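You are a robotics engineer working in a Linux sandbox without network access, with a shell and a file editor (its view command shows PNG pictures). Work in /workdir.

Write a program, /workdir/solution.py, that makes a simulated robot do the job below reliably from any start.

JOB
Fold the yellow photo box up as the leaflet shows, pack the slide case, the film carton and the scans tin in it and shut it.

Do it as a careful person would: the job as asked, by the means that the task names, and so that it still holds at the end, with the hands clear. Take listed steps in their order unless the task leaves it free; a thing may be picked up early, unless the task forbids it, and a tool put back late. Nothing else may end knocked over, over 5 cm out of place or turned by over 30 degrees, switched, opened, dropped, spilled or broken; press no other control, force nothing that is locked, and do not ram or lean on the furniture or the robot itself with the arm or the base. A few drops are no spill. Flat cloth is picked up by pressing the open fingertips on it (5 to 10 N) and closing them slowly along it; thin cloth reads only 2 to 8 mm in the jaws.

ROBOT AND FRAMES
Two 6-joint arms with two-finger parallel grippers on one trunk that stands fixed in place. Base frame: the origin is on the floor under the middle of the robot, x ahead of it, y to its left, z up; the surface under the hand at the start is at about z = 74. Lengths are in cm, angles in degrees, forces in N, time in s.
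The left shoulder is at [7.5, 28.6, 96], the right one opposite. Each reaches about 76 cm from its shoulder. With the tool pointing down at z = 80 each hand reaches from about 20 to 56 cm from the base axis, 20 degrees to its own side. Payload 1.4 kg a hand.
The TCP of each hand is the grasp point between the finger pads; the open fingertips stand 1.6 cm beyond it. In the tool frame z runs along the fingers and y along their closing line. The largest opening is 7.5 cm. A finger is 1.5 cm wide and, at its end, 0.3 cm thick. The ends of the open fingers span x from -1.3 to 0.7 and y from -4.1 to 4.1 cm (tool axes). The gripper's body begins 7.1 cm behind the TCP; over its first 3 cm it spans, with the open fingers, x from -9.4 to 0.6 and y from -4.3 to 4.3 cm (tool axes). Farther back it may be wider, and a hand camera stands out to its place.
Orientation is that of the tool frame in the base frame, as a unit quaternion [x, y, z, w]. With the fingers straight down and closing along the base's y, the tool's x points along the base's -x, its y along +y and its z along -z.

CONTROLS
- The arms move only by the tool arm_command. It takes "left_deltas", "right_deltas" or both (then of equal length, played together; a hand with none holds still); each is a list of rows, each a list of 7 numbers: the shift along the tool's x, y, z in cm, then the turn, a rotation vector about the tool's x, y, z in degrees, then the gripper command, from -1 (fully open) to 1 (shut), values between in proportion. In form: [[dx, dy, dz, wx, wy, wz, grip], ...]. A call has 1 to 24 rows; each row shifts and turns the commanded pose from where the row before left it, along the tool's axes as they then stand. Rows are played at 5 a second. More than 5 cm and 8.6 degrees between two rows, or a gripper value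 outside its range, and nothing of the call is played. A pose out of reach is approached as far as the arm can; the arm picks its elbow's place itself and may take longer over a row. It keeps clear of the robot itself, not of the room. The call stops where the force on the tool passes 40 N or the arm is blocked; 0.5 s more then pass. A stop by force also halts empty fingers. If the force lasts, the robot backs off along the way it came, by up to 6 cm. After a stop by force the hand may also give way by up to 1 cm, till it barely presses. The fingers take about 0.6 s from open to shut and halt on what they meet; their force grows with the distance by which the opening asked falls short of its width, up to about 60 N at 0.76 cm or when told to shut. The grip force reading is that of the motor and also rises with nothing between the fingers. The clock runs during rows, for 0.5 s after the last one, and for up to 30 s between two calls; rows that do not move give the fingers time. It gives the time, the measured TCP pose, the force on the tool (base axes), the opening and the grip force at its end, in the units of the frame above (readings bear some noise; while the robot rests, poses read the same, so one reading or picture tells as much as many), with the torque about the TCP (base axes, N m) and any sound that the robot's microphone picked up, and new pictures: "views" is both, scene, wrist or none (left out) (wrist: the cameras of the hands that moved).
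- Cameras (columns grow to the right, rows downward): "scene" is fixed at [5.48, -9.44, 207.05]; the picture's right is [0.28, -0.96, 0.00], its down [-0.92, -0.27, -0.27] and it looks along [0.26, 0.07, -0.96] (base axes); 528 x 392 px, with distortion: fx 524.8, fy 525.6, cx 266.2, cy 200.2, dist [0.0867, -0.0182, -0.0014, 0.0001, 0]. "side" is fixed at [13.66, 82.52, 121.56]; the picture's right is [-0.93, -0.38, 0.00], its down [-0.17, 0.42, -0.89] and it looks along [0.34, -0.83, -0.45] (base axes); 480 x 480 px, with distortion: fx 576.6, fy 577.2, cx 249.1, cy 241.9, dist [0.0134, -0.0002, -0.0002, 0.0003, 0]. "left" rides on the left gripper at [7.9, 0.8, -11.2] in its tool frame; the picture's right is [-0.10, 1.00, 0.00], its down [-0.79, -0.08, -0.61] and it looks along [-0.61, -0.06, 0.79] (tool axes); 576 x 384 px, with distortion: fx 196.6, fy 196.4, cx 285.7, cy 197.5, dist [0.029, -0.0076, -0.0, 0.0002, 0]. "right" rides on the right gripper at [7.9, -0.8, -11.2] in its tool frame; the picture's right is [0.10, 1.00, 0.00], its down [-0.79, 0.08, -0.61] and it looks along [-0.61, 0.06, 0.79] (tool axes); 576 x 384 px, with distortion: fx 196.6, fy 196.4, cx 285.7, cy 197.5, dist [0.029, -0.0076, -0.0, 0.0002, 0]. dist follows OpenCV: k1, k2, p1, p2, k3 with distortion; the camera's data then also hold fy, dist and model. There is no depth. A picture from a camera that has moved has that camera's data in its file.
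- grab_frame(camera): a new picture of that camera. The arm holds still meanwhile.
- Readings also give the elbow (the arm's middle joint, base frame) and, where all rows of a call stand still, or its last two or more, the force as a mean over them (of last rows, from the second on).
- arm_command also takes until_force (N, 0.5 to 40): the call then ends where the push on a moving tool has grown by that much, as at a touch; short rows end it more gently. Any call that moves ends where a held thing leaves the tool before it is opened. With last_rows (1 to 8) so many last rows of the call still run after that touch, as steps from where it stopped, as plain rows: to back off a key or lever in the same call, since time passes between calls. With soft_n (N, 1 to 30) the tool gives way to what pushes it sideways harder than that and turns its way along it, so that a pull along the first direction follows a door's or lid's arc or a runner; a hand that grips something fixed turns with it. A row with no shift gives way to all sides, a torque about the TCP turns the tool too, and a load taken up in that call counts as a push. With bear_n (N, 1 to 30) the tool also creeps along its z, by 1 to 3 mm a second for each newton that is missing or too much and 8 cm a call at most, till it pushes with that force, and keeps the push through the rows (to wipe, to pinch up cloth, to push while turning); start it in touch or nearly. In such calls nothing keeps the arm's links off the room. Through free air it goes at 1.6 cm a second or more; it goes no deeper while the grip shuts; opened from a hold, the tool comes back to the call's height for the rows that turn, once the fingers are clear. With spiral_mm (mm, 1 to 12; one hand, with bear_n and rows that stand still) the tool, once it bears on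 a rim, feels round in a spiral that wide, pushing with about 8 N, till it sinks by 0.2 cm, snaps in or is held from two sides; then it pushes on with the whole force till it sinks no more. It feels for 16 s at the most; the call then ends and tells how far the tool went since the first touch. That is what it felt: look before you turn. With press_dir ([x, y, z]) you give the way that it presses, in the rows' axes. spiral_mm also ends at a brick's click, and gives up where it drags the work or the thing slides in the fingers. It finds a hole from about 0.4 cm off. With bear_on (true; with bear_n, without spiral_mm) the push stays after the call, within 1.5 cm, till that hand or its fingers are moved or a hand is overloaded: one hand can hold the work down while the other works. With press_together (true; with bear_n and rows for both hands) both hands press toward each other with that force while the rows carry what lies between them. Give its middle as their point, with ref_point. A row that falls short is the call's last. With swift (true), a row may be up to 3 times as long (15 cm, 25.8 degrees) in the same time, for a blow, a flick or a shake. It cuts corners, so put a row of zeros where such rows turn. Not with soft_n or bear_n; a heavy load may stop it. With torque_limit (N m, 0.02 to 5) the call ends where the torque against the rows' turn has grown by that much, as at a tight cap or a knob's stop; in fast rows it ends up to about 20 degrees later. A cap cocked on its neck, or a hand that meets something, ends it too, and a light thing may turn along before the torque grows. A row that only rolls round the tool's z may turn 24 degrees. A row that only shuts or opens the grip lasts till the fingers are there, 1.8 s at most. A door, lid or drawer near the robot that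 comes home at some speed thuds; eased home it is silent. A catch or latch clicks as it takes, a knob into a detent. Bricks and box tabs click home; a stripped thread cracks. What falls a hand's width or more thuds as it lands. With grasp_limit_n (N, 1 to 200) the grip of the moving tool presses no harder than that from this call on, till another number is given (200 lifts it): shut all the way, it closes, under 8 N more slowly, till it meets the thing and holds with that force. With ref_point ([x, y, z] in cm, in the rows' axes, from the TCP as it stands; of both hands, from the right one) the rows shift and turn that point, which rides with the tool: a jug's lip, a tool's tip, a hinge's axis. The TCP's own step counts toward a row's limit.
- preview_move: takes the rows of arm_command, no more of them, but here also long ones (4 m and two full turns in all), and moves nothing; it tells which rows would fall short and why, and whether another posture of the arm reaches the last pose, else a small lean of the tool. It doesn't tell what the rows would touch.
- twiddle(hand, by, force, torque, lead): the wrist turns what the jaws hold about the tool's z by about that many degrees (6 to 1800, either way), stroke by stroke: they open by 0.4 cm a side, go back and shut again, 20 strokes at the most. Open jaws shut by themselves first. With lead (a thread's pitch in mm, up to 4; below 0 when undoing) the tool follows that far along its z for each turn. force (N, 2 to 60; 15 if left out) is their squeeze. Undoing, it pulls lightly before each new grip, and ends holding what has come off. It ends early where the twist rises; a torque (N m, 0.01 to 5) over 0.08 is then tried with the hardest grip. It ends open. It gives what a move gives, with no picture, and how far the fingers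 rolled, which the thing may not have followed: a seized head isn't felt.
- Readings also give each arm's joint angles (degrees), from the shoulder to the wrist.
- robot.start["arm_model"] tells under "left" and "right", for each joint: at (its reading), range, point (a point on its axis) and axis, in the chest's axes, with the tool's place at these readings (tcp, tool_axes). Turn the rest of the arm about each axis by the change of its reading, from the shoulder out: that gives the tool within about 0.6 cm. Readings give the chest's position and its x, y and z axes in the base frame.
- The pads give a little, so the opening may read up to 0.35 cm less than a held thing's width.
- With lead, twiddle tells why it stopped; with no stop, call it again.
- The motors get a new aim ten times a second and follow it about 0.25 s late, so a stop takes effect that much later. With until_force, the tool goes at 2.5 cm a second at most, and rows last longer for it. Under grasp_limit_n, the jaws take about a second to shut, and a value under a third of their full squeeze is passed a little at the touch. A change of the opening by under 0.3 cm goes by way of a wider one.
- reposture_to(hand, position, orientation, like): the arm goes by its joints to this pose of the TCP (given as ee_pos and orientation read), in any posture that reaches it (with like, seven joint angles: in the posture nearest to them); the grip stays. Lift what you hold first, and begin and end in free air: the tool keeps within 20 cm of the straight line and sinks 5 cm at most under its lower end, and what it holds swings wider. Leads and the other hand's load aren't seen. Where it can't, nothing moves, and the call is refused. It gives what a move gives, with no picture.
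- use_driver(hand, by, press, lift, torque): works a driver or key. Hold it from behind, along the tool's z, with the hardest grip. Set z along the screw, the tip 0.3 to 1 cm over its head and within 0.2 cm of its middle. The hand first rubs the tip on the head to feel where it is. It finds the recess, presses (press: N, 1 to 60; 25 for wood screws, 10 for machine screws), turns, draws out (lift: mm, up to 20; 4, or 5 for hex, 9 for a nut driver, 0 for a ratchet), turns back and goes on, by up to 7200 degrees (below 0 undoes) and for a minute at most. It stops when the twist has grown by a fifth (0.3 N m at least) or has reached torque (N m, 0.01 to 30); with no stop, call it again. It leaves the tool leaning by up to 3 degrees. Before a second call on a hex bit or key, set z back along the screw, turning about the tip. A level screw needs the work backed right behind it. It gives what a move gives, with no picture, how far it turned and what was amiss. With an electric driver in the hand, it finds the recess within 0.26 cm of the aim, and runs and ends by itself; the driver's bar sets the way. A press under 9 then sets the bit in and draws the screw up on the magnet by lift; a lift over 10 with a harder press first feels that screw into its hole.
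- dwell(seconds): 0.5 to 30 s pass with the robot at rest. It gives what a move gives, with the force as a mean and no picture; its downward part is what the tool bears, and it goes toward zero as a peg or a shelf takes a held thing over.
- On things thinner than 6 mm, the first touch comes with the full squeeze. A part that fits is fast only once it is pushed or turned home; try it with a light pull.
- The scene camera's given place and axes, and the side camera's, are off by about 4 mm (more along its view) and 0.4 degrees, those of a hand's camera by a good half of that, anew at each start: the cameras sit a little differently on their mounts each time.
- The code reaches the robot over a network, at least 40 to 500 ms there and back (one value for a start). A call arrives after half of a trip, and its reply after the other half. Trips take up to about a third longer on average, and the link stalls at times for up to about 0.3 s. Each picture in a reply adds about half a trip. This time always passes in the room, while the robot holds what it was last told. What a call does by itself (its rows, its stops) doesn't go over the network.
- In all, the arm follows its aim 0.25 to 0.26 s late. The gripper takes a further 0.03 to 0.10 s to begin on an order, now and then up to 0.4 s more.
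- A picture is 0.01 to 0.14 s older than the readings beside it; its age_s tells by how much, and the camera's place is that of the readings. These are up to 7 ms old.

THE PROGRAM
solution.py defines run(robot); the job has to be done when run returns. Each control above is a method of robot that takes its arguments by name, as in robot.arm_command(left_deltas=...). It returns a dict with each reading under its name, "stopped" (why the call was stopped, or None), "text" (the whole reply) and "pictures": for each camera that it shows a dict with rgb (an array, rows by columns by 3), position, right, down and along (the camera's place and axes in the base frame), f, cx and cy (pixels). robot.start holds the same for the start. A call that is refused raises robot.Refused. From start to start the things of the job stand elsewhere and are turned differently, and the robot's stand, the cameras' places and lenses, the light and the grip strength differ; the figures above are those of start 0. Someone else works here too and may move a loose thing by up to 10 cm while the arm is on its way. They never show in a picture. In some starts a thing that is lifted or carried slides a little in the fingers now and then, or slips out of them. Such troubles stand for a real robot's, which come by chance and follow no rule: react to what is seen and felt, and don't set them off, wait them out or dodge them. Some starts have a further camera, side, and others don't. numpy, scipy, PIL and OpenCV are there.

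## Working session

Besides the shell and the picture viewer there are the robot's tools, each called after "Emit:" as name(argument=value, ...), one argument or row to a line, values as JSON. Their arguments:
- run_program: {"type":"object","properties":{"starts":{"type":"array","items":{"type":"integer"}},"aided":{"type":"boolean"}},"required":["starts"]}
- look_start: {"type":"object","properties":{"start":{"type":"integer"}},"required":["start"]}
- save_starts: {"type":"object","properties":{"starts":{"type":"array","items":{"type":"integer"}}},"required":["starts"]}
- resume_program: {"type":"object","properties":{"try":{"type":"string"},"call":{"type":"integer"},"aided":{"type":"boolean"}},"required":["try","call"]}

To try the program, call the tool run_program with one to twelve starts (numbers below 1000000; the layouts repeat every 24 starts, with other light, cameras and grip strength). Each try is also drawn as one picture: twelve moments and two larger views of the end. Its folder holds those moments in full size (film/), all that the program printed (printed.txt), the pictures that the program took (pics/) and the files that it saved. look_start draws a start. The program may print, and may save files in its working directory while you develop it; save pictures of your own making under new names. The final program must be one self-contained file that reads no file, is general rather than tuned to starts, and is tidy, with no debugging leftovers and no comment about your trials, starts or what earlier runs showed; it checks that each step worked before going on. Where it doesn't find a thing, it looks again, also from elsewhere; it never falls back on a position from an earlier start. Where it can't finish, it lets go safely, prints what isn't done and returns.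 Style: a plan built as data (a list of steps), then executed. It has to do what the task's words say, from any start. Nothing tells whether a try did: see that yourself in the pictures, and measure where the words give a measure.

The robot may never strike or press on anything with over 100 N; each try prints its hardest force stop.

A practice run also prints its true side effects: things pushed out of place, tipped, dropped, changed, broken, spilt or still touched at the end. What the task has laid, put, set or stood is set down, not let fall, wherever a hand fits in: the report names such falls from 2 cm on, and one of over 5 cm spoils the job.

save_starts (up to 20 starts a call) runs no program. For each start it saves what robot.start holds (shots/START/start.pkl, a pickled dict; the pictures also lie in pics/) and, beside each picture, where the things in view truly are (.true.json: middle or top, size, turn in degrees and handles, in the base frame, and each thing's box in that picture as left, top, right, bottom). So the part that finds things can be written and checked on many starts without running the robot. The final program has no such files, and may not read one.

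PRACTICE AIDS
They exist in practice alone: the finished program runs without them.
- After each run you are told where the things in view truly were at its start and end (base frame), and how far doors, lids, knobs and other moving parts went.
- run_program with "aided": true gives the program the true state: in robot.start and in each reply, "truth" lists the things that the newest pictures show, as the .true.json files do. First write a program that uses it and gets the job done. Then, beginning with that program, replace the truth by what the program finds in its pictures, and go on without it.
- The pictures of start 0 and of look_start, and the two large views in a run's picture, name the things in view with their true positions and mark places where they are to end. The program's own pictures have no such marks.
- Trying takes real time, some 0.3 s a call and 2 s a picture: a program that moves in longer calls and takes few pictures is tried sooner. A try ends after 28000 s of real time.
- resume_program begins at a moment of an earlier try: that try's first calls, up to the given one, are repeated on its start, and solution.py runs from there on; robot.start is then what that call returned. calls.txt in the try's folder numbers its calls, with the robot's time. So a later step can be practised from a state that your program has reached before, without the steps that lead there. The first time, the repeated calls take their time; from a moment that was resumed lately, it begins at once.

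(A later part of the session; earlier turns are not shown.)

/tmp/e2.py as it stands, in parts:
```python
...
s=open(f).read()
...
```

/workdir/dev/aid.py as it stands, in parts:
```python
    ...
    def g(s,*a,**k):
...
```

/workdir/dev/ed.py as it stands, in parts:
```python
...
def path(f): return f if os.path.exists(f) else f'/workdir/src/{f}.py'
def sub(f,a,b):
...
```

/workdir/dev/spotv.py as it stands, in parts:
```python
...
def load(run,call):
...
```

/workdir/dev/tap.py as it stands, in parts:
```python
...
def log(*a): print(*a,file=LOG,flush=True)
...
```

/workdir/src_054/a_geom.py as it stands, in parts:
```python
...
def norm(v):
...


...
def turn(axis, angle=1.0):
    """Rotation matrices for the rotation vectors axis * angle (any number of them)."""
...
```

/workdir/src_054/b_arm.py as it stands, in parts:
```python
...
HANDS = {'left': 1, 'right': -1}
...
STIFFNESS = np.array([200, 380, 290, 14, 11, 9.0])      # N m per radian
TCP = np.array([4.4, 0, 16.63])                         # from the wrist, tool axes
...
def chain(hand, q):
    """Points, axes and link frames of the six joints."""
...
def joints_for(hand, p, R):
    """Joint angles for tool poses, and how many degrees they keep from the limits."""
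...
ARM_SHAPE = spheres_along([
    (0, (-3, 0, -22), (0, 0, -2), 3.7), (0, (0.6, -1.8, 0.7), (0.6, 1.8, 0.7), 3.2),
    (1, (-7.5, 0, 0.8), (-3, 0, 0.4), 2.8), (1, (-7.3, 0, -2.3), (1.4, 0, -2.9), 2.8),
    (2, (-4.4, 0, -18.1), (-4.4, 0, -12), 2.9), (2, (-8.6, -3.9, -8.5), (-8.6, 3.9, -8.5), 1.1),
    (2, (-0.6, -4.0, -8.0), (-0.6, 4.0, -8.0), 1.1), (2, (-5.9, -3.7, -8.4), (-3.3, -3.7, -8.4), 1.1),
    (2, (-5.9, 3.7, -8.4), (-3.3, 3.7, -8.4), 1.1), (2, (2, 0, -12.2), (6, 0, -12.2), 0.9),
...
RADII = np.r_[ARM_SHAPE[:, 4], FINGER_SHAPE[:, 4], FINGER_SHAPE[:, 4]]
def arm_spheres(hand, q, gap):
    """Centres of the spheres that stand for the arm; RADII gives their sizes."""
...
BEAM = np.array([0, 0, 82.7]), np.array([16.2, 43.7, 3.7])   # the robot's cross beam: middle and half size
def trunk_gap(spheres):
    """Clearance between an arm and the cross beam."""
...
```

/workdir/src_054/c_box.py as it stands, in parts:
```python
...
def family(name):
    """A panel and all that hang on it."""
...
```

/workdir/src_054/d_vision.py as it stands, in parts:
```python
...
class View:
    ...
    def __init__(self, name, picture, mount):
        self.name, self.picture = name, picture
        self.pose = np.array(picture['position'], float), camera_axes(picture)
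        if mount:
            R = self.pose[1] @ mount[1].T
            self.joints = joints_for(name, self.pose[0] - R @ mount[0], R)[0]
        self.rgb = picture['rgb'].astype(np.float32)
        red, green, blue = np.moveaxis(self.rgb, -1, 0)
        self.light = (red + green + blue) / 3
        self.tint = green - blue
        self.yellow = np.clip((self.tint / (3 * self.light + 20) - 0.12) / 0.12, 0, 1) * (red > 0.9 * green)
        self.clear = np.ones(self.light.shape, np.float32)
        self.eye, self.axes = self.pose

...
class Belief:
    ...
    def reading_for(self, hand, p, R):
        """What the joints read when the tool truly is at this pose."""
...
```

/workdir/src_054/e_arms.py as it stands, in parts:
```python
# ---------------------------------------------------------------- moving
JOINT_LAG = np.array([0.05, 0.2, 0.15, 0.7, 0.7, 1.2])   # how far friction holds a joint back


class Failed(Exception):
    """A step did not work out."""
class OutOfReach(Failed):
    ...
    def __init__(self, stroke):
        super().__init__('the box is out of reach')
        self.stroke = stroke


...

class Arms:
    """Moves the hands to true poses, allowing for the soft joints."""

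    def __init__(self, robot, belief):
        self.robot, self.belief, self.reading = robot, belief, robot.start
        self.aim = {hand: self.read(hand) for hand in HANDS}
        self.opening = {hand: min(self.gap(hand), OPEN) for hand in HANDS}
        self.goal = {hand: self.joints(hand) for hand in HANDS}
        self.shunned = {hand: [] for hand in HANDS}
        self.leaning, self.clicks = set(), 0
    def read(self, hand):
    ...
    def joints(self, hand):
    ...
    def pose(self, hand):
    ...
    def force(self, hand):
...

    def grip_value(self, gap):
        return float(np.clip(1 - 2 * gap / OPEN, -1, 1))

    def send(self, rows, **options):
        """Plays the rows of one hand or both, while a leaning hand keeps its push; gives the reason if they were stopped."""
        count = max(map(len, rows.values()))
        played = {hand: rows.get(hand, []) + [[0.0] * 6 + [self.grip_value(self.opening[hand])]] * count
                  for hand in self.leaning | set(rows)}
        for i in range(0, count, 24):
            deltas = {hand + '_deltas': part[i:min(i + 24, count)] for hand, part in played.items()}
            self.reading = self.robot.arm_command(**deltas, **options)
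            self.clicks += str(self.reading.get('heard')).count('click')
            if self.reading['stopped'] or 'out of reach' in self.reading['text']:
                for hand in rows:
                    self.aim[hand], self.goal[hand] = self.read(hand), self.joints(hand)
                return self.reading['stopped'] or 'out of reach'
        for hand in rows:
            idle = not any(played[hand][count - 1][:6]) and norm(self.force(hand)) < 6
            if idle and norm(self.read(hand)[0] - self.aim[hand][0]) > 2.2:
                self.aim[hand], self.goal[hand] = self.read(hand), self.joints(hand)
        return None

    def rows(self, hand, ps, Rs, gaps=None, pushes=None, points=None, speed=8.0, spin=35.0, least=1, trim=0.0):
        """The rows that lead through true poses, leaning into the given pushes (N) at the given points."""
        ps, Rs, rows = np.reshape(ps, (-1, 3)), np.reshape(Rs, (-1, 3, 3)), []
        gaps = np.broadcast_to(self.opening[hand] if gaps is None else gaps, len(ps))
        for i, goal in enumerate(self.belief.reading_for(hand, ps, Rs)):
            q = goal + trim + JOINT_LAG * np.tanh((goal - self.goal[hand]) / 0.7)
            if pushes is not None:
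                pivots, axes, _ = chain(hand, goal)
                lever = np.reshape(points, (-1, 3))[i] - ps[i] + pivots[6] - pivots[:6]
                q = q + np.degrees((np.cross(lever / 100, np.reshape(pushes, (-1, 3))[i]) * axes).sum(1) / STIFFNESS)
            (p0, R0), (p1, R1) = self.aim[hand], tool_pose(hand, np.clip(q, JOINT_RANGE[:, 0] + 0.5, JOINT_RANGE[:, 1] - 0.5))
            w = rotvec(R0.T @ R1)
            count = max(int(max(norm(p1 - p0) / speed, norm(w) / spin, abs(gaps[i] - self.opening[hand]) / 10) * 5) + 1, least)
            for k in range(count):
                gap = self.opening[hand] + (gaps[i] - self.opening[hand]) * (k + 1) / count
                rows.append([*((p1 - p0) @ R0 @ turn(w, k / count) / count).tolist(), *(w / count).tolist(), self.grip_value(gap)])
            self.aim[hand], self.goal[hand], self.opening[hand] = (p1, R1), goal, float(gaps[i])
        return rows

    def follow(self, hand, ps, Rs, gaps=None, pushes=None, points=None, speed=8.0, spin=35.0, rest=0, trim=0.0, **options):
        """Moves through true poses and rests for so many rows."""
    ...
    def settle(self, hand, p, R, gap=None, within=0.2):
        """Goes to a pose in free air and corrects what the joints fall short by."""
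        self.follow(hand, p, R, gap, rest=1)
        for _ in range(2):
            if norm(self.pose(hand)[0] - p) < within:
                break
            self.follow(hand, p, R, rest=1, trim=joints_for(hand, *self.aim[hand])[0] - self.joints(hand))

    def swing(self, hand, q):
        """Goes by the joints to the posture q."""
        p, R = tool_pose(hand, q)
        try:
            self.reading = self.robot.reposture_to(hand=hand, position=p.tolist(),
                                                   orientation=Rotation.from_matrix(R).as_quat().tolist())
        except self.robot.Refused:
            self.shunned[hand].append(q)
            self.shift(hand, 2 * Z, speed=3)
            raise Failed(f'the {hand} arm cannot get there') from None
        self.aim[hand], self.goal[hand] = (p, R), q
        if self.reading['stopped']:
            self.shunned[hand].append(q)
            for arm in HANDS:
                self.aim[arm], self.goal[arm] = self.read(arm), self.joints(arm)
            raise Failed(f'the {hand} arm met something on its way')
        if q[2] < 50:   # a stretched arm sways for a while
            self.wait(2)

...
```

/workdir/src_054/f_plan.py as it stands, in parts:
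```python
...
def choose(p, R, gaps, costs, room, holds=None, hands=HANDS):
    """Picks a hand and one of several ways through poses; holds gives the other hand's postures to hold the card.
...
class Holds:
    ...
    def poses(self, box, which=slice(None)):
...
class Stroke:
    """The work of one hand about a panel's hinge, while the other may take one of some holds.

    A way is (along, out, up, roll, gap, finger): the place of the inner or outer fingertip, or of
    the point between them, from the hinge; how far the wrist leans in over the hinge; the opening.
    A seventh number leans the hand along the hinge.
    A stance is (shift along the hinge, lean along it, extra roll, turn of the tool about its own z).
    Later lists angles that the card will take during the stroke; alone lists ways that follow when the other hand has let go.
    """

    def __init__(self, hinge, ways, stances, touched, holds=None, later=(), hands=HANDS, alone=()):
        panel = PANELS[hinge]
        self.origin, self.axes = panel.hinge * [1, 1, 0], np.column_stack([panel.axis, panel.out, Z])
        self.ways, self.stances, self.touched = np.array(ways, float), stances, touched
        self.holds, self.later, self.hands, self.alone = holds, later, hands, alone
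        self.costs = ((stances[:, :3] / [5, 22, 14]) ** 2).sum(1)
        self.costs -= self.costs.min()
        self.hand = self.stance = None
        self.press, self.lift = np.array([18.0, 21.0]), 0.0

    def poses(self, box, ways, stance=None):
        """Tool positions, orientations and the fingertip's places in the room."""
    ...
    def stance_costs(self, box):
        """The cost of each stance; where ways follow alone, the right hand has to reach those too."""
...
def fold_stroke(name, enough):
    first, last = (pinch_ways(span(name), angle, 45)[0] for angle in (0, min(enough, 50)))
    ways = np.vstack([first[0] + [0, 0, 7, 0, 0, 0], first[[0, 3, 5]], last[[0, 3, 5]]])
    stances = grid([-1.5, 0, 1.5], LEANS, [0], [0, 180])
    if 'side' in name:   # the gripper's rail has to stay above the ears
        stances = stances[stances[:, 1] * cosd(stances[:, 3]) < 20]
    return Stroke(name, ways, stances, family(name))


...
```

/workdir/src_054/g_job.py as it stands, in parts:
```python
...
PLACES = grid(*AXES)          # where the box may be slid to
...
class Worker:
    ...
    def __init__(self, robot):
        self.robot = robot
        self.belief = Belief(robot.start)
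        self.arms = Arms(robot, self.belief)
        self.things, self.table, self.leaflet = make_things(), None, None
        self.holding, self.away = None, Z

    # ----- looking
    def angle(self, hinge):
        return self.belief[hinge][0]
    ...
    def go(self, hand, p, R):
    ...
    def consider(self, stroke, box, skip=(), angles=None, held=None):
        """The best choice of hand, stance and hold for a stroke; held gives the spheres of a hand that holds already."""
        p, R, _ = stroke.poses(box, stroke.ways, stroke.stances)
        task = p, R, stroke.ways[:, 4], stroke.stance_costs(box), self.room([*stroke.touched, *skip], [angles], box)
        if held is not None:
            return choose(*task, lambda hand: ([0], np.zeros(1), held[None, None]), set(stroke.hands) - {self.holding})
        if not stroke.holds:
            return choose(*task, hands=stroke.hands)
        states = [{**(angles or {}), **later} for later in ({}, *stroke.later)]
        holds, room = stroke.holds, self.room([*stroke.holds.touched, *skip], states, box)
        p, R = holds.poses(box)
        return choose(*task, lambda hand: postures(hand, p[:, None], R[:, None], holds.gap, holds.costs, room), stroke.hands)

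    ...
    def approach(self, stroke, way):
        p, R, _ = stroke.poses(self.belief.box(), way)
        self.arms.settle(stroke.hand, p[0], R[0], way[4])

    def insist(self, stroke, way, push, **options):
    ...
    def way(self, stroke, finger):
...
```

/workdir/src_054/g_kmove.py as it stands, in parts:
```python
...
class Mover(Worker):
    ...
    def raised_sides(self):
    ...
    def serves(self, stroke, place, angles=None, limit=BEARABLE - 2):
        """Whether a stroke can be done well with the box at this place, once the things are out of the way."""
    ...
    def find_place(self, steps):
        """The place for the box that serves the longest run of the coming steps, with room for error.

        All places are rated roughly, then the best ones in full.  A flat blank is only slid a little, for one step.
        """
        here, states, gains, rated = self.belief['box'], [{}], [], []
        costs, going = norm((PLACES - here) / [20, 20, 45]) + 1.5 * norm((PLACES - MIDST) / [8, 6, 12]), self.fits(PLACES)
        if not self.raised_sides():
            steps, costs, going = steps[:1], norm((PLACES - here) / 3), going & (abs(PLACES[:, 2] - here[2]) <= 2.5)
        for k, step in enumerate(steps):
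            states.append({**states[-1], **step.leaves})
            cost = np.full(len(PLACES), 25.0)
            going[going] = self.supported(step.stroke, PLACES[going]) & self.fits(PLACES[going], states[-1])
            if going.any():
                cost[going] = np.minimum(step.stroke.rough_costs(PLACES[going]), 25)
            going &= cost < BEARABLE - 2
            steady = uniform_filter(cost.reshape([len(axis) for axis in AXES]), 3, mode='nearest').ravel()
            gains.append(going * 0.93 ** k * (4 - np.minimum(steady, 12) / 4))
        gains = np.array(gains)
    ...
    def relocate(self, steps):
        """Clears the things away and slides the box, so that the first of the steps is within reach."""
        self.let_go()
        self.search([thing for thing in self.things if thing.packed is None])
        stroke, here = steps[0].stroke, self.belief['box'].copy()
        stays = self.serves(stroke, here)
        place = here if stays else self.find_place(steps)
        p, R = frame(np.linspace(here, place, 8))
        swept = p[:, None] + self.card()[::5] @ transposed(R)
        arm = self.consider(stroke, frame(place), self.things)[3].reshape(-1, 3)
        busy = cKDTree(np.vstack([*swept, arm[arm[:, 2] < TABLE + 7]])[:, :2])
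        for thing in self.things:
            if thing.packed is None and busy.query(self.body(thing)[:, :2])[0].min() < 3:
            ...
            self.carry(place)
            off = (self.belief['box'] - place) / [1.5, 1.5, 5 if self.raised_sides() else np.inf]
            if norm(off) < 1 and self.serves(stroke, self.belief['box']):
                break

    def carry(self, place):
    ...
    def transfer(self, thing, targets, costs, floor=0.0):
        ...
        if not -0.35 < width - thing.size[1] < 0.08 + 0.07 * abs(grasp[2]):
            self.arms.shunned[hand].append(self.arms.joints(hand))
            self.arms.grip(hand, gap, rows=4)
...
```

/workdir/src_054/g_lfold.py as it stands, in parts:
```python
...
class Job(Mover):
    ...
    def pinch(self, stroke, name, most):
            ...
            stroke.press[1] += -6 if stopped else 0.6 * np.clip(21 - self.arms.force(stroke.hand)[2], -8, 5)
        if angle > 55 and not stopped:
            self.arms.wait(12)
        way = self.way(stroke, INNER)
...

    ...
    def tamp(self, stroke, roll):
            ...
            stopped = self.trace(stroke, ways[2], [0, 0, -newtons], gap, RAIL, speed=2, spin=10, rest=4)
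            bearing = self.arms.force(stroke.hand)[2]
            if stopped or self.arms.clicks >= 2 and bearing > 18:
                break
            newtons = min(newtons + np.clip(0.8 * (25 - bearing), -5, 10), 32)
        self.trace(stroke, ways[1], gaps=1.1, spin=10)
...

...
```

```bash
cd /workdir && cat > /tmp/tg.py <<'E'
import sys,glob,pickle
for f in sorted(glob.glob('src/[a-f]_*.py')): exec(open(f).read())
np.set_printoptions(suppress=True,precision=1,linewidth=200)
for d in sys.argv[1:]:
    rec=pickle.load(open(f'runs/{d}/rec.pkl','rb')); print('##',d); k=0
    for n,(c,r) in enumerate(rec):
        t=r.get('text','')
        if "robot's body" in t:
            hand='left' if 'left hand out' in t or '(left hand)' in t else 'right'
            p=np.array(r[hand+'_ee_pos']); R=Rotation.from_quat(r[hand+'_orientation']).as_matrix()
            q=joints_for(hand,p,R)[0]; s=arm_spheres(hand,q,r[hand+'_finger_gap'])
            out=abs(s-BEAM[0])-BEAM[1]; g=norm(np.maximum(out,0))+np.minimum(out.max(-1),0)-RADII
            i=g.argmin(); k+=1
            if k<9: print(n,hand,p,'q',q,'gap %.1f'%g[i],'sphere',i,ARM_SHAPE[i] if i<len(ARM_SHAPE) else 'finger',s[i],'BLOCK' if r['stopped'] else '')
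E
python3 /tmp/tg.py 053_start91 053_start89 053_start78 052_start69 049_start30 049_start35 049_start43 048_start27 046_start12; find . -name kin.py
```

```text
## 053_start91
125 left [24.4  5.7 76. ] q [ 49.5  19.7 141.2  -2.9  74.7 -38.1] gap 2.5 sphere 91 finger [19.   0.2 85.5] 
126 left [21.5  8.2 77.4] q [ 44.2  22.3 131.4  22.9  63.6 -40. ] gap 0.8 sphere 77 finger [17.3  8.7 79.9] BLOCK
129 left [21.9  7.6 77. ] q [ 47.7  16.9 140.1   9.1  69.2 -38.7] gap 0.0 sphere 81 finger [16.5 10.6 83.4] 
130 left [22.4  7.2 76.7] q [ 49.1  16.  143.1   2.6  72.2 -38.6] gap 0.0 sphere 91 finger [16.5  1.6 86.5] 
131 left [22.4  7.2 76.7] q [ 49.2  15.9 143.4   2.   72.3 -38.6] gap 0.9 sphere 91 finger [17.4  1.6 86.4] 
132 left [21.6  7.4 78.5] q [ 44.7  16.5 136.6  16.5  62.4 -42.2] gap 0.5 sphere 81 finger [17.  10.8 85.2] BLOCK
135 left [21.7  7.4 77.8] q [ 47.   14.9 141.    9.   66.8 -40.6] gap 0.0 sphere 81 finger [16.5 10.8 84. ] 
136 left [21.9  7.3 77.8] q [ 47.   14.7 141.2   8.4  67.1 -40.4] gap 0.1 sphere 81 finger [16.6 10.8 84. ] 
## 053_start89
78 left [24.2  5.1 76.5] q [ 50.9  17.7 144.4  -8.1  75.2 -39.2] gap 1.2 sphere 91 finger [17.7  0.3 85.8] 
84 left [23.8  5.1 76.5] q [ 51.7  17.2 145.3  -9.   75.4 -39.6] gap 0.8 sphere 91 finger [17.3  0.3 85.8] 
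88 left [23.6  4.9 78. ] q [ 52.4  13.4 144.9  -5.2  76.2 -38.4] gap 0.2 sphere 90 finger [16.7  0.6 86. ] 
89 left [23.8  4.8 78. ] q [ 52.4  13.5 145.   -5.8  76.4 -38.5] gap 0.3 sphere 90 finger [16.8  0.5 86. ] 
90 left [23.8  4.8 78. ] q [ 52.5  13.5 145.   -5.8  76.4 -38.7] gap 0.6 sphere 90 finger [17.1  0.5 86. ] 
94 left [23.4  5.  77.9] q [ 51.6  14.2 143.4  -2.3  74.  -39.2] gap 0.2 sphere 90 finger [16.7  0.7 86.2] 
95 left [23.4  5.  77.9] q [ 51.6  14.2 143.4  -2.6  74.  -39.2] gap 0.3 sphere 90 finger [16.8  0.7 86.2] 
98 left [21.4  5.1 78. ] q [ 45.7  21.4 132.3  16.3  58.  -41. ] gap 0.8 sphere 76 finger [17.3  5.5 79.1] BLOCK
## 053_start78
84 left [24.4  3.1 76.5] q [ 56.5  22.6 133.1   4.1  83.5 -32.6] gap 1.9 sphere 91 finger [18.4 -3.5 85.1] 
85 left [21.9  5.1 77.7] q [ 50.7  25.  124.6  25.2  69.5 -35.9] gap 0.9 sphere 81 finger [17.4  7.3 85. ] BLOCK
88 left [22.1  4.8 77.5] q [ 54.2  20.7 131.4  15.2  75.8 -34.5] gap 0.0 sphere 81 finger [16.5  7.3 83.9] 
89 left [22.2  4.8 77.5] q [ 54.2  20.7 131.4  15.1  75.9 -34.4] gap 0.1 sphere 81 finger [16.6  7.3 83.9] 
90 left [22.2  4.7 77.5] q [ 54.4  20.7 131.4  14.8  76.2 -34.4] gap 0.7 sphere 81 finger [17.2  7.2 83.8] 
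91 left [21.7  4.9 78.4] q [ 50.3  22.1 127.2  23.2  66.7 -40.2] gap 0.8 sphere 81 finger [17.3  7.9 85.4] BLOCK
94 left [21.9  4.7 78. ] q [ 52.8  19.8 131.5  16.3  72.  -37.9] gap 0.2 sphere 90 finger [16.6 -0.8 86.6] 
95 left [22.   4.7 78. ] q [ 53.2  19.7 131.5  15.9  72.8 -37.6] gap 0.1 sphere 90 finger [16.6 -0.9 86.5] 
## 052_start69
## 049_start30
## 049_start35
## 049_start43
## 048_start27
## 046_start12
./dev/kin.py
```

```bash
cd /workdir && cat > /tmp/tg2.py <<'E'
import sys,glob,pickle,re
for f in sorted(glob.glob('src/[a-f]_*.py')): exec(open(f).read())
np.set_printoptions(suppress=True,precision=1,linewidth=200)
for d in sys.argv[1:]:
    rec=pickle.load(open(f'{d}/rec.pkl','rb'))
    steps=[(int(m.group(2)),m.group(1)) for m in re.finditer(r'^== (.*?) call (\d+)',open(f'{d}/log.txt').read(),re.M)]
    rd=lambda r,h:(np.array(r[h+'_ee_pos']),Rotation.from_quat(r[h+'_orientation']).as_matrix())
    aim={h:rd(rec[0][1],h) for h in HANDS}; res={}
    for n,((name,k),r) in enumerate(rec):
        step=([s for c,s in steps if c<=n] or ['start'])[-1]
        if name=='reposture_to': aim[k['hand']]=(np.array(k['position']),Rotation.from_quat(k['orientation']).as_matrix())
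        if name=='arm_command':
            for h in HANDS:
                rows=k.get(h+'_deltas')
                if not rows: continue
                p,R=aim[h]; ps,Rs,gs=[],[],[]
                for row in rows:
                    p=p+R@row[:3]; R=R@turn(row[3:6]); ps.append(p);Rs.append(R);gs.append((1-row[6])/2*7.5)
                aim[h]=p,R
                if (np.array(ps)[:,0]<36).any():
                    g=trunk_gap(arm_spheres(h,joints_for(h,np.array(ps),np.array(Rs))[0],np.array(gs))).min()
                    gr=trunk_gap(arm_spheres(h,joints_for(h,*rd(r,h))[0],r[h+'_finger_gap']))
                    e=res.setdefault(step,[99,99,0]); e[0]=min(e[0],g); e[1]=min(e[1],gr); e[2]+="robot's body" in r['text']
        if r.get('stopped') or 'out of reach' in r.get('text',''):
            for h in HANDS: aim[h]=rd(r,h)
    print(d[5:],'; '.join(f"{s.replace('fold the ','')} cmd {e[0]:.1f} rd {e[1]:.1f}"+(f' !!{e[2]}' if e[2] else '') for s,e in res.items() if e[0]<2.5 or e[2]))
E
python3 /tmp/tg2.py runs/05[237]_start*
```

```text
052_start48 left wing up cmd 2.1 rd 1.8
052_start49 
052_start50 left side up cmd 1.8 rd 1.6; left wing up cmd 1.2 rd 1.1; flap up cmd 0.8 rd 2.6
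052_start51 
052_start52 
052_start53 turn the left front ear in cmd 2.3 rd 2.4; left wing up cmd 1.4 rd 1.3
052_start56 
052_start60 left wing up cmd 1.8 rd 1.6; right wing up cmd 2.3 rd 3.9; flap up cmd 1.6 rd 2.8
052_start61 left wing up cmd 1.0 rd 0.8; flap up cmd 2.3 rd 2.3
052_start63 
052_start69 left side up cmd 1.5 rd 1.2; turn the left front ear in cmd 2.4 rd 2.2; left wing up cmd 1.9 rd 1.7; pack the slide case cmd 2.2 rd 2.1
052_start70 
053_start78 right side up cmd 0.4 rd 1.6; left side up cmd -3.7 rd -1.4 !!35; turn the left back ear in cmd 1.9 rd 1.7; roll the inner wall over the ears cmd 1.7 rd 2.0; left wing up cmd -1.0 rd -0.4 !!6; right wing up cmd 1.7 rd 2.8; flap up cmd 0.4 rd 1.1; pack the scans tin cmd 2.0 rd 2.1
053_start79 
053_start81 lift the edge of the inner wall cmd 2.3 rd 4.9
053_start82 right side up cmd 0.8 rd 2.3; left side up cmd 2.1 rd 2.1; roll the inner wall over the ears cmd 1.6 rd 1.8; flap up cmd 2.2 rd 2.5
053_start83 
053_start88 left wing up cmd 1.2 rd 1.1; flap up cmd 2.2 rd 3.8
053_start89 left side up cmd -1.7 rd 0.0 !!18; left wing up cmd 2.1 rd 1.9; right wing up cmd 2.0 rd 3.4; flap up cmd -0.5 rd 0.2 !!7
053_start90 
053_start91 left side up cmd -2.1 rd -0.4 !!40; turn the left front ear in cmd 2.4 rd 2.4; left wing up cmd 2.4 rd 2.4; pack the film carton cmd 2.0 rd 1.8
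053_start92 right side up cmd 0.9 rd 1.0; left side up cmd 1.6 rd 1.4
053_start94 
053_start95 left side up cmd 2.0 rd 1.8
057_start103 
057_start104 
057_start109 left side up cmd 2.4 rd 2.3; turn the left back ear in cmd 1.9 rd 1.7; roll the inner wall over the ears cmd 1.9 rd 2.1; left wing up cmd 1.5 rd 1.4
057_start118 right side up cmd 2.2 rd 3.3; roll the inner wall over the ears cmd 2.1 rd 2.2; left wing up cmd 2.0 rd 1.9
057_start127 
057_start142 right side up cmd 2.5 rd 3.2; roll the inner wall over the ears cmd 1.3 rd 1.3; left wing up cmd 1.6 rd 1.5; pack the film carton cmd 1.9 rd 1.9
```

```bash
cd /workdir && python3 - <<'E'
import sys; sys.path.insert(0,'dev')
from ed import sub,cut
sub('src/e_arms.py','''class Arms:
''','''def give(hand, q, levers, pushes):
    """How far the joints give way when the tool pushes so (N), at so far from the TCP."""
    pivots, axes, _ = chain(hand, q)
    reach = levers[..., None, :] + pivots[..., 6:, :] - pivots[..., :6, :]
    return np.degrees((np.cross(reach / 100, pushes[..., None, :]) * axes).sum(-1) / STIFFNESS)


class Arms:
''')
sub('src/e_arms.py','''                pivots, axes, _ = chain(hand, goal)
                lever = np.reshape(points, (-1, 3))[i] - ps[i] + pivots[6] - pivots[:6]
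                q = q + np.degrees((np.cross(lever / 100, np.reshape(pushes, (-1, 3))[i]) * axes).sum(1) / STIFFNESS)
''','''                q = q + give(hand, goal, np.reshape(points, (-1, 3))[i] - ps[i], np.reshape(pushes, (-1, 3))[i])
''')
sub('src/e_arms.py','''    def grip_value(self, gap):''','''    def crowding(self, hand, p, R, gaps, tips, newtons):
        """The cost of ways for coming near the beam with their aims, which lie beyond the poses where the tips bear down."""
        q = self.belief.reading_for(hand, p, R)
        gap = trunk_gap(arm_spheres(hand, q + give(hand, q, tips - p, -newtons * Z), gaps)).min(1)
        return np.where(gap > 0.8, np.maximum(2.3 - gap, 0) ** 2, np.inf)

    def shun(self, hand):
        """Marks the arm's posture as one that went wrong."""
        self.shunned[hand].append(self.joints(hand))

    def grip_value(self, gap):''')
sub('src/e_arms.py','''        """Goes to a pose in free air and corrects what the joints fall short by."""
        self.follow(hand, p, R, gap, rest=1)
        for _ in range(2):
            if norm(self.pose(hand)[0] - p) < within:
                break
            self.follow(hand, p, R, rest=1, trim=joints_for(hand, *self.aim[hand])[0] - self.joints(hand))
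''','''        """Goes to a pose in free air and corrects what the joints fall short by; gives the reason if it was stopped."""
        stopped = self.follow(hand, p, R, gap, rest=1)
        for _ in range(2):
            if stopped or norm(self.pose(hand)[0] - p) < within:
                break
            stopped = self.follow(hand, p, R, rest=1, trim=joints_for(hand, *self.aim[hand])[0] - self.joints(hand))
        return stopped
''')
sub('src/g_job.py','''        p, R, _ = stroke.poses(box, stroke.ways, stroke.stances)
        task = p, R, stroke.ways[:, 4], stroke.stance_costs(box), self.room([*stroke.touched, *skip], [angles], box)
''','''        (p, R, tips), gaps, costs = stroke.poses(box, stroke.ways, stroke.stances), stroke.ways[:, 4], stroke.stance_costs(box)
        room = self.room([*stroke.touched, *skip], [angles], box)
        if stroke.press is not None:
            return min((choose(p, R, gaps, costs + self.arms.crowding(hand, p, R, gaps, tips, 19), room, hands=[hand])
                        for hand in HANDS), key=lambda choice: choice[0])
        task = p, R, gaps, costs, room
''')
sub('src/g_job.py','''        self.arms.settle(stroke.hand, p[0], R[0], way[4])
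''','''        if self.arms.settle(stroke.hand, p[0], R[0], way[4]):
            self.arms.shun(stroke.hand)
            raise Failed(f'the {stroke.hand} hand met something on its way')
''')
sub('src/f_plan.py',"self.press, self.lift = np.array([18.0, 21.0]), 0.0","self.press, self.lift = None if press is None else np.array(press, float), 0.0")
sub('src/f_plan.py',"later=(), hands=HANDS, alone=()):","later=(), hands=HANDS, alone=(), press=None):")
sub('src/f_plan.py',"""when the other hand has let go.
""","""when the other hand has let go.
    Press gives the pushes (N) with which the fingertip bears on the card while the jaws shut and while the hand rolls.
""")
sub('src/f_plan.py',"return Stroke(name, ways, stances, family(name))","return Stroke(name, ways, stances, family(name), press=(18, 21))")
sub('src/g_lfold.py','''        if angle > 55 and not stopped:
''','''        if stopped == OUT_OF_REACH:
            self.arms.shun(stroke.hand)
            raise Failed(f'the hand cannot follow the {name}')
        if angle > 55 and not stopped:
''')
sub('src/e_arms.py',"or 'out of reach' in self.reading['text']:","or OUT_OF_REACH in self.reading['text']:")
sub('src/e_arms.py',"return self.reading['stopped'] or 'out of reach'","return self.reading['stopped'] or OUT_OF_REACH")
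sub('src/e_arms.py',"""# how far friction holds a joint back
""","""# how far friction holds a joint back
OUT_OF_REACH, LET_SLIP = 'out of reach', 'left the tool'  # the robot's words for two of its stops
""")
sub('src/g_lfold.py','''            bearing = self.arms.force(stroke.hand)[2]
''','''            bearing = self.arms.force(stroke.hand)[2]
            if LET_SLIP in str(stopped):   # the wall is meant to come free of the pads
                continue
''')
s=open('src/g_kmove.py').read().replace("self.arms.shunned[hand].append(self.arms.joints(hand))","self.arms.shun(hand)"); open('src/g_kmove.py','w').write(s)
E
grep -n "press" src/*.py | grep -v '"""' ; grep -h "left the tool" runs/05[237]*/log.txt | cut -c1-100; cat dev/aid.py | head -70
```

```text
src/a_geom.py:6:from contextlib import suppress
src/e_arms.py:169:        stopped = self.grip(hand, self.opening[hand], rows=7, bear_n=newtons, press_dir=down, bear_on=True)
src/f_plan.py:141:    def __init__(self, hinge, ways, stances, touched, holds=None, later=(), hands=HANDS, alone=(), press=None):
src/f_plan.py:149:        self.press, self.lift = None if press is None else np.array(press, float), 0.0
src/f_plan.py:234:    return Stroke(name, ways, stances, family(name), press=(18, 21))
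src/f_plan.py:355:def press_stroke():
src/g_job.py:257:        if stroke.press is not None:
src/g_lfold.py:29:        stopped = self.trace(stroke, ways[1], [0, 0, -stroke.press[0]], gaps=shut, rest=3, grasp_limit_n=14 if angle < 4 else 10)
src/g_lfold.py:30:        stroke.press += -6 if stopped else 0.6 * np.clip(21 - self.arms.force(stroke.hand)[2], -8, 5)
src/g_lfold.py:33:            pushes = np.linspace([0, 0, -stroke.press[0]], [0, -4 * (angle > 45), -stroke.press[1]], 5)[1:]
src/g_lfold.py:35:            stroke.press[1] += -6 if stopped else 0.6 * np.clip(21 - self.arms.force(stroke.hand)[2], -8, 5)
src/g_lfold.py:45:            with suppress(Failed):
src/g_lfold.py:182:        self.press_lid(self.lower_lid() if self.angle('lid') < 65 else None)
src/g_lfold.py:191:    def press_lid(self, stroke):
src/g_lfold.py:194:            stroke = press_stroke()
248 r [-11.7 -45.5 5.4] F[-0 1 0] g3.1 !stopped in row 17 (right hand): the held thing left the tool
332 r a0.1 I[-0.8 2.3] O[0.2 2.3] r-0 F[2 -0 6] g1.0 !stopped in row 1 (right hand): the held thing 
293 r a0.1 I[-2.1 1.9] O[0.4 1.9] r0 F[-0 -0 2] g2.4 !stopped in row 1 (right hand): the held thing 
282 r a-0.0 I[-0.7 2.4] O[0.3 2.4] r0 F[-2 -3 4] g1.0 !stopped in row 4 (right hand): the held thing
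397 r a0.2 I[-0.7 2.4] O[0.2 2.4] r0 F[1 -0 6] g1.0 !stopped in row 5 (right hand): the held thing l
580 r [-4.2 -35.8 7.9] F[1 -1 -0] g3.0 !stopped in row 10 (right hand): the held thing left the tool
63 r [-7.1 -36.4 5.2] F[-2 -0 0] g3.1 !stopped in row 16 (right hand): the held thing left the tool;
301 r a0.1 I[-0.7 2.1] O[0.3 2.1] r-0 F[-1 -2 1] g1.0 !heard: click, click | stopped in row 4 (right
340 r a0.2 I[-0.6 2.6] O[0.4 2.7] r1 F[-3 -3 6] g1.0 !stopped in row 5 (right hand): the held thing 
344 r a0.1 I[-0.8 2.0] O[0.2 2.1] r5 F[-3 -4 4] g1.0 !stopped in row 3 (right hand): the held thing 
372 r a0.0 I[-0.7 2.1] O[0.3 2.1] r-0 F[-2 -3 5] g1.0 !stopped in row 4 (right hand): the held thing
275 r a0.1 I[-0.8 2.3] O[0.2 2.3] r-0 F[-2 -3 6] g1.0 !stopped in row 4 (right hand): the held thing
422 r a-0.0 I[-0.9 2.1] O[0.2 2.1] r0 F[-2 -3 2] g1.0 !stopped in row 4 (right hand): the held thing
246 r a-0.5 I[-0.9 2.1] O[0.1 2.1] r-0 F[-2 -3 5] g1.0 !stopped in row 4 (right hand): the held thin
250 r a-0.4 I[-1.0 1.7] O[-0.0 1.8] r2 F[-4 -3 4] g1.0 !stopped in row 3 (right hand): the held thin
328 r a0.2 I[-0.6 2.4] O[0.4 2.4] r0 F[-1 0 6] g1.0 !stopped in row 7 (right hand): the held thing l
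332 r a0.1 I[-0.8 2.3] O[0.2 2.4] r5 F[1 -1 6] g1.0 !stopped in row 6 (right hand): the held thing l
360 r a-0.1 I[-0.8 2.3] O[0.2 2.3] r-0 F[-1 -0 6] g1.0 !stopped in row 5 (right hand): the held thin
364 r a-0.1 I[-0.7 2.1] O[0.3 2.2] r5 F[-1 -0 6] g1.0 !stopped in row 7 (right hand): the held thing
306 r a-0.1 I[-0.8 2.4] O[0.2 2.4] r-0 F[-1 -1 6] g1.0 !heard: click, click | stopped in row 7 (righ
293 r a-0.0 I[-0.8 2.3] O[0.2 2.2] r-0 F[0 -1 5] g1.0 !stopped in row 5 (right hand): the held thing
# ======== development hooks
import traceback,sys,base64,zlib
STATE=None; AID=False; STOP=None; VERB=True
def tplace(t): return np.array([*t['centre'][:2],t['yaw']])
def restore(tap):
    S=[pickle.loads(zlib.decompress(base64.b64decode(v))) for v in STATE]
    cam=lambda st:0
    st=min(S,key=lambda st:abs(st.get('t',0)-tap.start.get('time_s',0))); tap.n=st['n']; tap.T={**st['T'],**tap.T}
    job=Job.__new__(Job); job.away=Z; job.__dict__.update(st['job']); job.robot=tap; job.belief=Belief.__new__(Belief); job.belief.__dict__.update(st['belief'])
    job.arms=Arms.__new__(Arms); job.arms.__dict__.update(st['arms'],robot=tap,belief=job.belief,reading=tap.start if 'left_ee_pos' in tap.start else tap.dwell(seconds=.5))
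    job.things=make_things()
    for t in job.things: t.place,t.packed=st['things'][t.name]
    job.table=Outline.__new__(Outline); job.table.sides=st['table']
    return job,st['left']
def dump(job,left):
    st=dict(belief=job.belief.__dict__,arms={k:v for k,v in job.arms.__dict__.items() if k not in('robot','belief','reading')},job={k:v for k,v in job.__dict__.items() if k not in('robot','belief','arms','things','stroke','table')},
            things={t.name:(t.place,t.packed) for t in job.things},table=job.table.sides,T=job.robot.T,n=job.robot.n,left=left,t=job.arms.reading['time_s'])
    open(f'state_{job.robot.n}_{left[0].replace(" ","_") if left else "end"}.pkl','wb').write(pickle.dumps(st)); job.robot.save()
def attach(tap,job):
    job.stroke=None
    def hook(name,k,r):
        B=job.belief
        if 'left_ee_pos' not in r or (name=='reposture_to' and not r['stopped']): return
        mv=[x for x in HANDS if x+'_deltas' in k]; mv=[x for x in mv if len(mv)==1 or np.any(np.array(k[x+'_deltas'])[:,:6])] or mv; h=k.get('hand') or (mv[0] if mv else job.stroke.hand if job.stroke and job.stroke.hand else 'left'); p,R=B.box()
        def at(h): return B.true_pose(h,joints_for(h,np.array(r[h+'_ee_pos']),Rotation.from_quat(r[h+'_orientation']).as_matrix())[0])
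        P,Q=at(h); g=r[h+'_finger_gap']; F=np.array(r[h+'_contact_force'])@R; s=job.stroke
        if s is not None and s.hand==h and s.stance is not None: a=s.way_of((p,R),(P,Q),g,-1); b=s.way_of((p,R),(P,Q),g,1); txt=f'a{a[0]:.1f} I{f1(a[1:3])}'+(f' O{f1(b[1:3])}' if g>.3 else '')+f' r{a[3]:.0f} F{f0(F@s.axes)}'
        else: txt=f1((P+Q@[0,0,TIP]-p)@R)+' F'+f0(F)
        txt=h[0]+' '+txt+f' g{g:.1f}'
        if job.arms.leaning: o=OTHER[h]; P,Q=at(o); txt+=' / '+f1((P+Q@[0,0,TIP]-p)@R)+f0(np.array(r[o+'_contact_force'])@R)
        extra=[l for l in r['text'].split('\n') if not l.startswith(('left_','right_','time_s','chest','left joints','right joints','stops so far','hardest press')) and 'as much as was asked' not in l]
        if extra and ('bear_n' not in k or r['stopped']): txt+=' !'+' | '.join(extra)[:110]
        log(tap.n,txt,tap.changes())
    tap.hook=hook
def f0(v): return '['+' '.join(f'{x:.0f}' for x in v)+']'
def wrap(K,n,pre=None,post=None):
    f=getattr(K,n)
    def g(s,*a,**k):
        t=_time.process_time(); x=pre(s,*a) if pre else None
        r=f(s,*a,**k)
        if post: post(s,r,x if x is not None else _time.process_time()-t,*a)
        return r
    setattr(K,n,g)
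def _pre_look(s,name,*hs):
    B=s.belief; pickle.dump((B.__dict__,hs,{h:(s.arms.joints(h),s.arms.gap(h)) for h in HANDS},name),open(f'prior_{s.robot.n+1}.pkl','wb')); return B['box'].copy(),B.angles()
def _post_look(s,v,x,name,*hs):
    B=s.belief; T=s.robot.T; a=B.angles(); b0,a0=x; b=T.get('yellow photo box')
    log(s.robot.n,'look',name,'moved',f1(B['box']-b0),*(['err',f1(B['box']-tplace(b))] if b else []),sum(v[0] for v in B.seen.values()),*[f"{SHORT[n]}:{a0[n]:.0f}>{a[n]:.0f}"+(f"({T[n]['now']:.0f})" if n in T else '') for n in a if (n in T and abs(a[n]-T[n]['now'])>4.5) or abs(a[n]-a0[n])>4],s.robot.changes())
    if AID:
        for n in a:
            if n in T: B.expect(n,T[n]['now'],1)
def _things(s): return ' '.join(t.name[:2]+(f1(t.place) if t.place is not None else '?')+(f"e{f1((t.place-tplace(s.robot.T[t.name])+[0,0,90])%[1e3,1e3,180]-[0,0,90] if 0 else np.r_[t.place[:2]-tplace(s.robot.T[t.name])[:2],(t.place[2]-s.robot.T[t.name]['yaw']+90)%180-90])}" if t.place is not None and t.name in s.robot.T else '') for t in s.things if t.packed is None)
wrap(Worker,'look',_pre_look,_post_look)
wrap(Worker,'view',lambda s,name:pickle.dump((s.belief.__dict__,{h:(s.arms.joints(h),s.arms.gap(h)) for h in HANDS},name,[(t.place,t.packed) for t in s.things]),open(f'view_{s.robot.n+1}.pkl','wb')))
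wrap(Worker,'come_over',lambda s,k:(setattr(s,'stroke',k),log('  stance',k.hand,k.stance,s.holding or ''))[0])
wrap(Worker,'within_reach',post=lambda s,r,t,*a:log('  cost %.1f %.1fs'%(r[0],t)))
wrap(Worker,'search',post=lambda s,r,t,*a:log('* things',_things(s)))
wrap(Worker,'survey',post=lambda s,r,t:log('* box',f1(s.belief['box']),'leaflet',f1(s.leaflet),'edge',[int(next((x for x in range(10,60) if s.table.outside(np.array([x,y]))<0),0)) for y in (-25,0,25)],'%.0fs'%t))
wrap(Worker,'recover',lambda s:(log('* RECOVER',LAST[-1:]),setattr(s,'stroke',None))[0])
wrap(Belief,'decide',post=lambda s,r,t,*a:log('* decide',r,*[f'{SHORT[n]}={s[n][0]:.0f}' for n in list(a[1][0])[:3]],getattr(s,'merits','')))
wrap(Mover,'find_place',post=lambda s,r,t,*a:log('* place',f0(r),'%.0fs'%t))
wrap(Mover,'carry',post=lambda s,r,t,*a:log('* carried',f1(s.belief['box'])))
wrap(Mover,'drag',lambda s,*a:(log('* drag',f1(a[1])),setattr(s,'stroke',None))[0])
wrap(Mover,'spot',post=lambda s,r,t,*a:log('* spot',_things(s) if a[1].packed is None else ''))
wrap(Mover,'plan_transfer',lambda s,*a:setattr(s,'stroke',None),lambda s,r,t,th,tg,c,fl:log('* pack' if fl else '* aside',th.name,r[0],r[0] and f1(s.in_box_frame(r[2]) if fl else r[2]),r[3],r[0] and 'tilt %.0f skew %.0f'%(np.degrees(np.arccos(-r[1][1][2,2])),r[1][2])))
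class Halt(Exception): pass
LAST=[]
def _fi(s,*a): Exception.__init__(s,*a); LAST.append(a[0])
Failed.__init__=_fi
wrap(Job,'hold_ajar',post=lambda s,r,t,k,*a:log('* ajar lift %.2f'%k.lift))
```

```bash
cd /workdir && python3 - <<'E'
import sys; sys.path.insert(0,'dev')
from ed import sub,cut
sub('src/g_kmove.py','''            off = (self.belief['box'] - place) / [1.5, 1.5, 5 if self.raised_sides() else np.inf]
            if norm(off) < 1 and self.serves(stroke, self.belief['box']):
                break
''','''            off = norm((self.belief['box'] - place) / [1.5, 1.5, 5 if self.raised_sides() else np.inf])
            if off < 1 and self.serves(stroke, self.belief['box']):
                break
            if off < 0.3:
                self.letdowns.append(place)
                break
''')
sub('src/g_kmove.py','''        for k, step in enumerate(steps):
            states.append''','''        for place in self.letdowns:
            costs += 2.5 * (norm((PLACES - place) / [2.5, 3.5, 7]) < 1)
        for k, step in enumerate(steps):
            states.append''')
sub('src/g_job.py','''        self.holding, self.away = None, Z

''','''        self.holding, self.away = None, Z
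        self.letdowns = []   # places of the box that did not serve once it was there

''')
E
cat dev/mock.py | head -80; time W=420 dev/mockall.sh
```

```text
# kinematic mock of the whole job: mock.py START [v]
import sys,os,time,traceback
sys.path.insert(0,'.')
from tr import *
import glob as G
exec(''.join(open(f).read() for f in sorted(G.glob('src/[a-h]_*.py'))))
np.set_printoptions(suppress=True,precision=1,linewidth=200)
i=int(sys.argv[1]); V=len(sys.argv)>2; st=L(i); TR=truth(i)
class Mock:
    Refused=RuntimeError
    def __init__(s): s.start=st; s.s={k:v for k,v in st.items()}; s.s['text']=''; s.s['stopped']=None; s.n=0; s.width=0
    def out(s): s.n+=1; return dict(s.s)
    def arm_command(s,left_deltas=None,right_deltas=None,**k):
        for h,rows in (('left',left_deltas),('right',right_deltas)):
            if not rows: continue
            assert len(rows)<=24
            p=np.array(s.s[h+'_ee_pos']);R=Rotation.from_quat(s.s[h+'_orientation']).as_matrix()
            for r in rows:
                assert norm(np.array(r[:3]))<=5 and norm(np.array(r[3:6]))<=8.6 and abs(r[6])<=1 and all(type(v)==float for v in r),r
                p=p+R@r[:3];R=R@turn(r[3:6])
            s.s[h+'_ee_pos']=list(p); s.s[h+'_orientation']=list(Rotation.from_matrix(R).as_quat())
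            s.s[h+'_finger_gap']=max((1-r[6])*3.75,s.width)
        s.s['time_s']+=.7+.2*len(left_deltas or right_deltas); s.s['heard']='click' if 1 else None
        return s.out()
    def reposture_to(s,hand,position,orientation):
        s.s[hand+'_ee_pos']=list(position); s.s[hand+'_orientation']=list(orientation); s.s['time_s']+=2.5; return s.out()
    def grab_frame(s,camera): return s.out()
    def dwell(s,seconds): s.s['time_s']+=seconds; return s.out()
M=Mock(); W={}
def f1(v): return '['+' '.join(f'{x:.0f}' for x in v)+']'
def say(*a): print(*a,end='\n' if V else ' ',flush=True)
def survey(s):
    views=[s.view(n) for n in ('left','right','scene')]
    b=TR['yellow photo box']; s.belief.expect('box',[*b['centre'][:2],b['yaw']],[.1]*3)
    s.table=find_table(views[2],s.belief['box']); p,R=s.belief.box(); card=p+s.card(parts=['face'])[::3]@R.T
    for v in views: v.hide(card,np.full(len(card),3.0))
    s.leaflet=find_leaflet(views,s.table,p) if i!=13 else np.array([53.3,10,6.2]); s.views=views
    for h in HANDS: s.arms.swing(h,PARK[h])
    for t in s.things:
        T=TR.get(t.name)
        W[t]=np.array([*T['centre'][:2],T['yaw']]) if T else np.array([30.,-30+9*s.things.index(t),0]); t.place=W[t]
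    say(f'#{i}',f1(s.belief['box']),*[f1(t.place) for t in s.things if V])
    Worker.view=lambda s,n:None
Worker.survey=survey
def look(s,n,*h):
    for k in h: s.belief.expect(k,s.belief[k][0]+(15 if s.belief[k][0]>60 and 'wall' not in k and 'ear' not in k else -12 if k=='inner wall' and s.belief[k][0]>25 else 0))
    for k in HINGES:
        if 'side' in k and s.belief[k][0]>79: s.belief.expect(k,84)
        if 'wing' in k and s.belief[k][0]>88: s.belief.expect(k,92)
Worker.look=look
def watch(s,v):
    for t in s.things:
        if t.packed is None: t.place=W[t]
Worker.watch=watch
def spot(s,h,t): W[t]=t.place; M.width=t.size[1]-.1 if M.width==0 and not getattr(t,'up',0) else 0; t.up=bool(M.width)
Mover.spot=spot
def decide(s,v,g):
    for k,a in g[0].items(): s.expect(k,a)
    return 0
Belief.decide=decide
def wrap(K,n,pre=None,post=None):
    f=getattr(K,n)
    def g(s,*a,**k):
        t=time.time()
        if pre: pre(s,*a)
        r=f(s,*a,**k)
        if post: post(s,r,time.time()-t,*a)
        return r
    setattr(K,n,g)
wrap(Mover,'find_place',post=lambda s,r,t,steps:say(f'<{steps[0].words}> place',f1(r),f'{t:.0f}s'))
wrap(Mover,'carry',post=lambda s,r,t,p:say('c' if norm(p-s.belief['box'])<.1 else 'c'+f1(s.belief['box'])))
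def dr(s,spots,way,what):
    say('DRAG',what if what=='box' else what.name[:5],f1(way))
    if what!='box': W[what]=W[what]+way
wrap(Mover,'drag',pre=dr)
wrap(Mover,'plan_transfer',post=lambda s,r,t,th,tg,c,fl:say(('P' if fl else 'A')+th.name[:2]+str(r[0])[0]+(f1(r[2][:2]) if r[0] and not fl else '')+('h' if r[3]==12 else '')))
LAST=[]
def _fi(s,*a): Exception.__init__(s,*a); LAST.append(a[0])
Failed.__init__=_fi
wrap(Worker,'recover',pre=lambda s:say('RECOVER',LAST[-1:]))
#0 [34 6 -9] <left side up [40 4 -5] 12s Aslr[34 -30] c <left wing up [46 2 15] c <back wall up [37 6 0] c Pslr Pfir Pscr OK calls 434 sim 852 cpu 30 

#1 [43 8 -19] <right back ear in [38 4 -5] 7s c <left wing up [38 14 -20] c <back wall up [38 6 0] c Pslr Pfir Pscr OK calls 426 sim 852 cpu 25 

#2 [40 16 10] <right front ear in [36 8 0] 14s Aslr[52 -16] Afir[38 -18] Ascr[60 -18] c Afir[50 -6] Pslr Pfil Pscr OK calls 465 sim 915 cpu 34 

#3 [40 -0 -16] <left side up [44 4 15] 6s Ascr[36 -32] c <right front ear in [37 6 -5] 8s c <left wing up [50 2 20] c <back wall up [37 6 0] c Pslr PfiN Afir[40 -22] Pfir Pscr OK calls 455 sim 901 cpu 33 

#4 [46 7 -10] <right side up [43 4 -10] Ascr[48 -36] DRAG box [-3 -3 0] c <left side up [50 8 25] c <right front ear in [44 -2 -15] 4s Aslr[58 -42] c <left wing up [54 -6 15] c <back wall up [44 4 -10] c Pslr PfiN Afir[42 -26] Pfir Pscr OK calls 476 sim 956 cpu 26 

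#5 [41 11 -24] <left front ear in [38 4 0] 16s Aslr[30 -42] c Pslr Pfir Pscr OK calls 416 sim 826 cpu 30 

#6 [30 -4 17] <right side up [34 0 15] Aslr[48 -38] DRAG box [4 4 -0] c[34 0 17] <left side up [38 20 5] 9s c <right front ear in [36 8 0] 4s c Pslr Pfir PscN Ascr[40 -26] Pscr OK calls 443 sim 877 cpu 34 

#7 [45 19 -4] <right side up [43 18 -5] Aslr[36 -26] Afil[40 -16] DRAG box [-2 -1 -0] c[43 18 -4] <left side up [38 4 0] 10s Afir[48 -28] Ascr[26 -30] c Pslr Pfir Pscr OK calls 446 sim 887 cpu 26 

#8 [47 21 12] <left side up [49 10 25] Afir[38 -26] Ascr[48 -30] c <right front ear in [43 0 -15] 4s c <left wing up [52 0 15] c <back wall up [43 4 -10] c PslN AslN DRAG slide [-8 -3 0] Aslr[48 -18] Pslr Pfir Pscr OK calls 471 sim 945 cpu 24 

#9 [43 6 -11] <right back ear in [37 4 0] 11s Aslr[30 -30] c Pslr Pfir Pscr OK calls 415 sim 828 cpu 23 

#10 [27 9 25] <left side up [38 -2 5] 9s Aslr[38 -36] Afir[26 -32] Ascr[50 -34] c <roll the inner wall over the ears [32 6 -5] c Pslr Pfir Pscr OK calls 439 sim 875 cpu 25 

#11 [48 17 -1] <right side up [44 16 0] DRAG box [-3 -1 0] c[44 16 -1] <left side up [44 6 15] 7s c <right front ear in [37 6 -5] 6s c <left wing up [38 14 -20] c <back wall up [37 6 0] c PslN AslN DRAG slide [-8 -3 0] Aslr[40 -16] Pslr Pfir Pscr OK calls 460 sim 917 cpu 32 

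#12 [41 12 -12] <left front ear in [36 8 0] 11s Aslr[34 -28] c Pslr Pfir Pscr OK calls 427 sim 850 cpu 27 

#13 [36 14 22] <left back ear in [34 8 5] 8s Afir[40 -26] Ascr[44 -36] c <left wing up [32 4 -5] c Pslr Pfir Pscr OK calls 427 sim 842 cpu 25 

#14 [35 21 19] <left back ear in [37 4 0] 15s Aslr[38 -30] Afir[50 -28] c Pslr Pfir Pscr OK calls sim 823 cpu 33 

#15 [48 2 12] <right side up [42 2 0] 12s Afir[40 -36] c <roll the inner wall over the ears [43 0 -15] Ascr[48 -44] c <left wing up [52 0 15] c <back wall up [43 4 -10] c Pslr Pfir Pscr OK calls 453 sim 904 cpu 29 

#16 [39 22 17] <right front ear in [36 6 -5] 15s Aslr[36 -28] Afir[48 -28] Ascr[26 -22] c Pslr Pfir Pscr OK calls 442 sim 869 cpu 31 

#17 [33 4 -7] <left side up [38 4 -5] 9s Aslr[40 -36] c <left wing up [37 6 5] c Pslr Pfir Pscr OK calls 432 sim 852 cpu 24 

#18 [40 18 36] <left back ear in [38 4 0] 14s Aslr[38 -28] Afir[50 -28] c Pslr Pfir Pscr OK calls sim 829 cpu 28 

#19 [32 26 -20] <left side up [40 2 0] 9s Aslr[36 -28] Afir[24 -28] Ascr[48 -30] c <back wall up [37 6 0] c Pslr Pfir Pscr OK calls 440 sim 875 cpu 25 

#20 [28 12 0] <left side up [38 2 5] 8s Aslr[34 -32] Afir[46 -30] Ascr[24 -28] c <roll the inner wall over the ears [36 8 0] c Pslr Pfir Pscr OK calls sim 867 cpu 23 

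#21 [36 9 19] <left back ear in [36 8 0] 11s c Pslr Pfir Pscl OK calls 414 sim 818 cpu 22 

#22 [26 21 33] <left side up [40 -2 10] 5s Asll[56 10] Ascr[56 -16] c <roll the inner wall over the ears [31 4 0] c <left wing up [38 -4 10] c <back wall up [36 -4 -20] Asll[60 10] c PslN Asll[46 -22] Pslr Pfir Pscr <shut the lid [32 6 0] c OK calls 483 sim 956 cpu 19 

#23 [32 -1 14] <left side up [38 4 -5] 6s c <left wing up [37 6 5] c Pslr Pfir Pscr OK calls sim 824 cpu 18 

real	5m30.936s
user	10m9.120s
sys	0m26.842s
```

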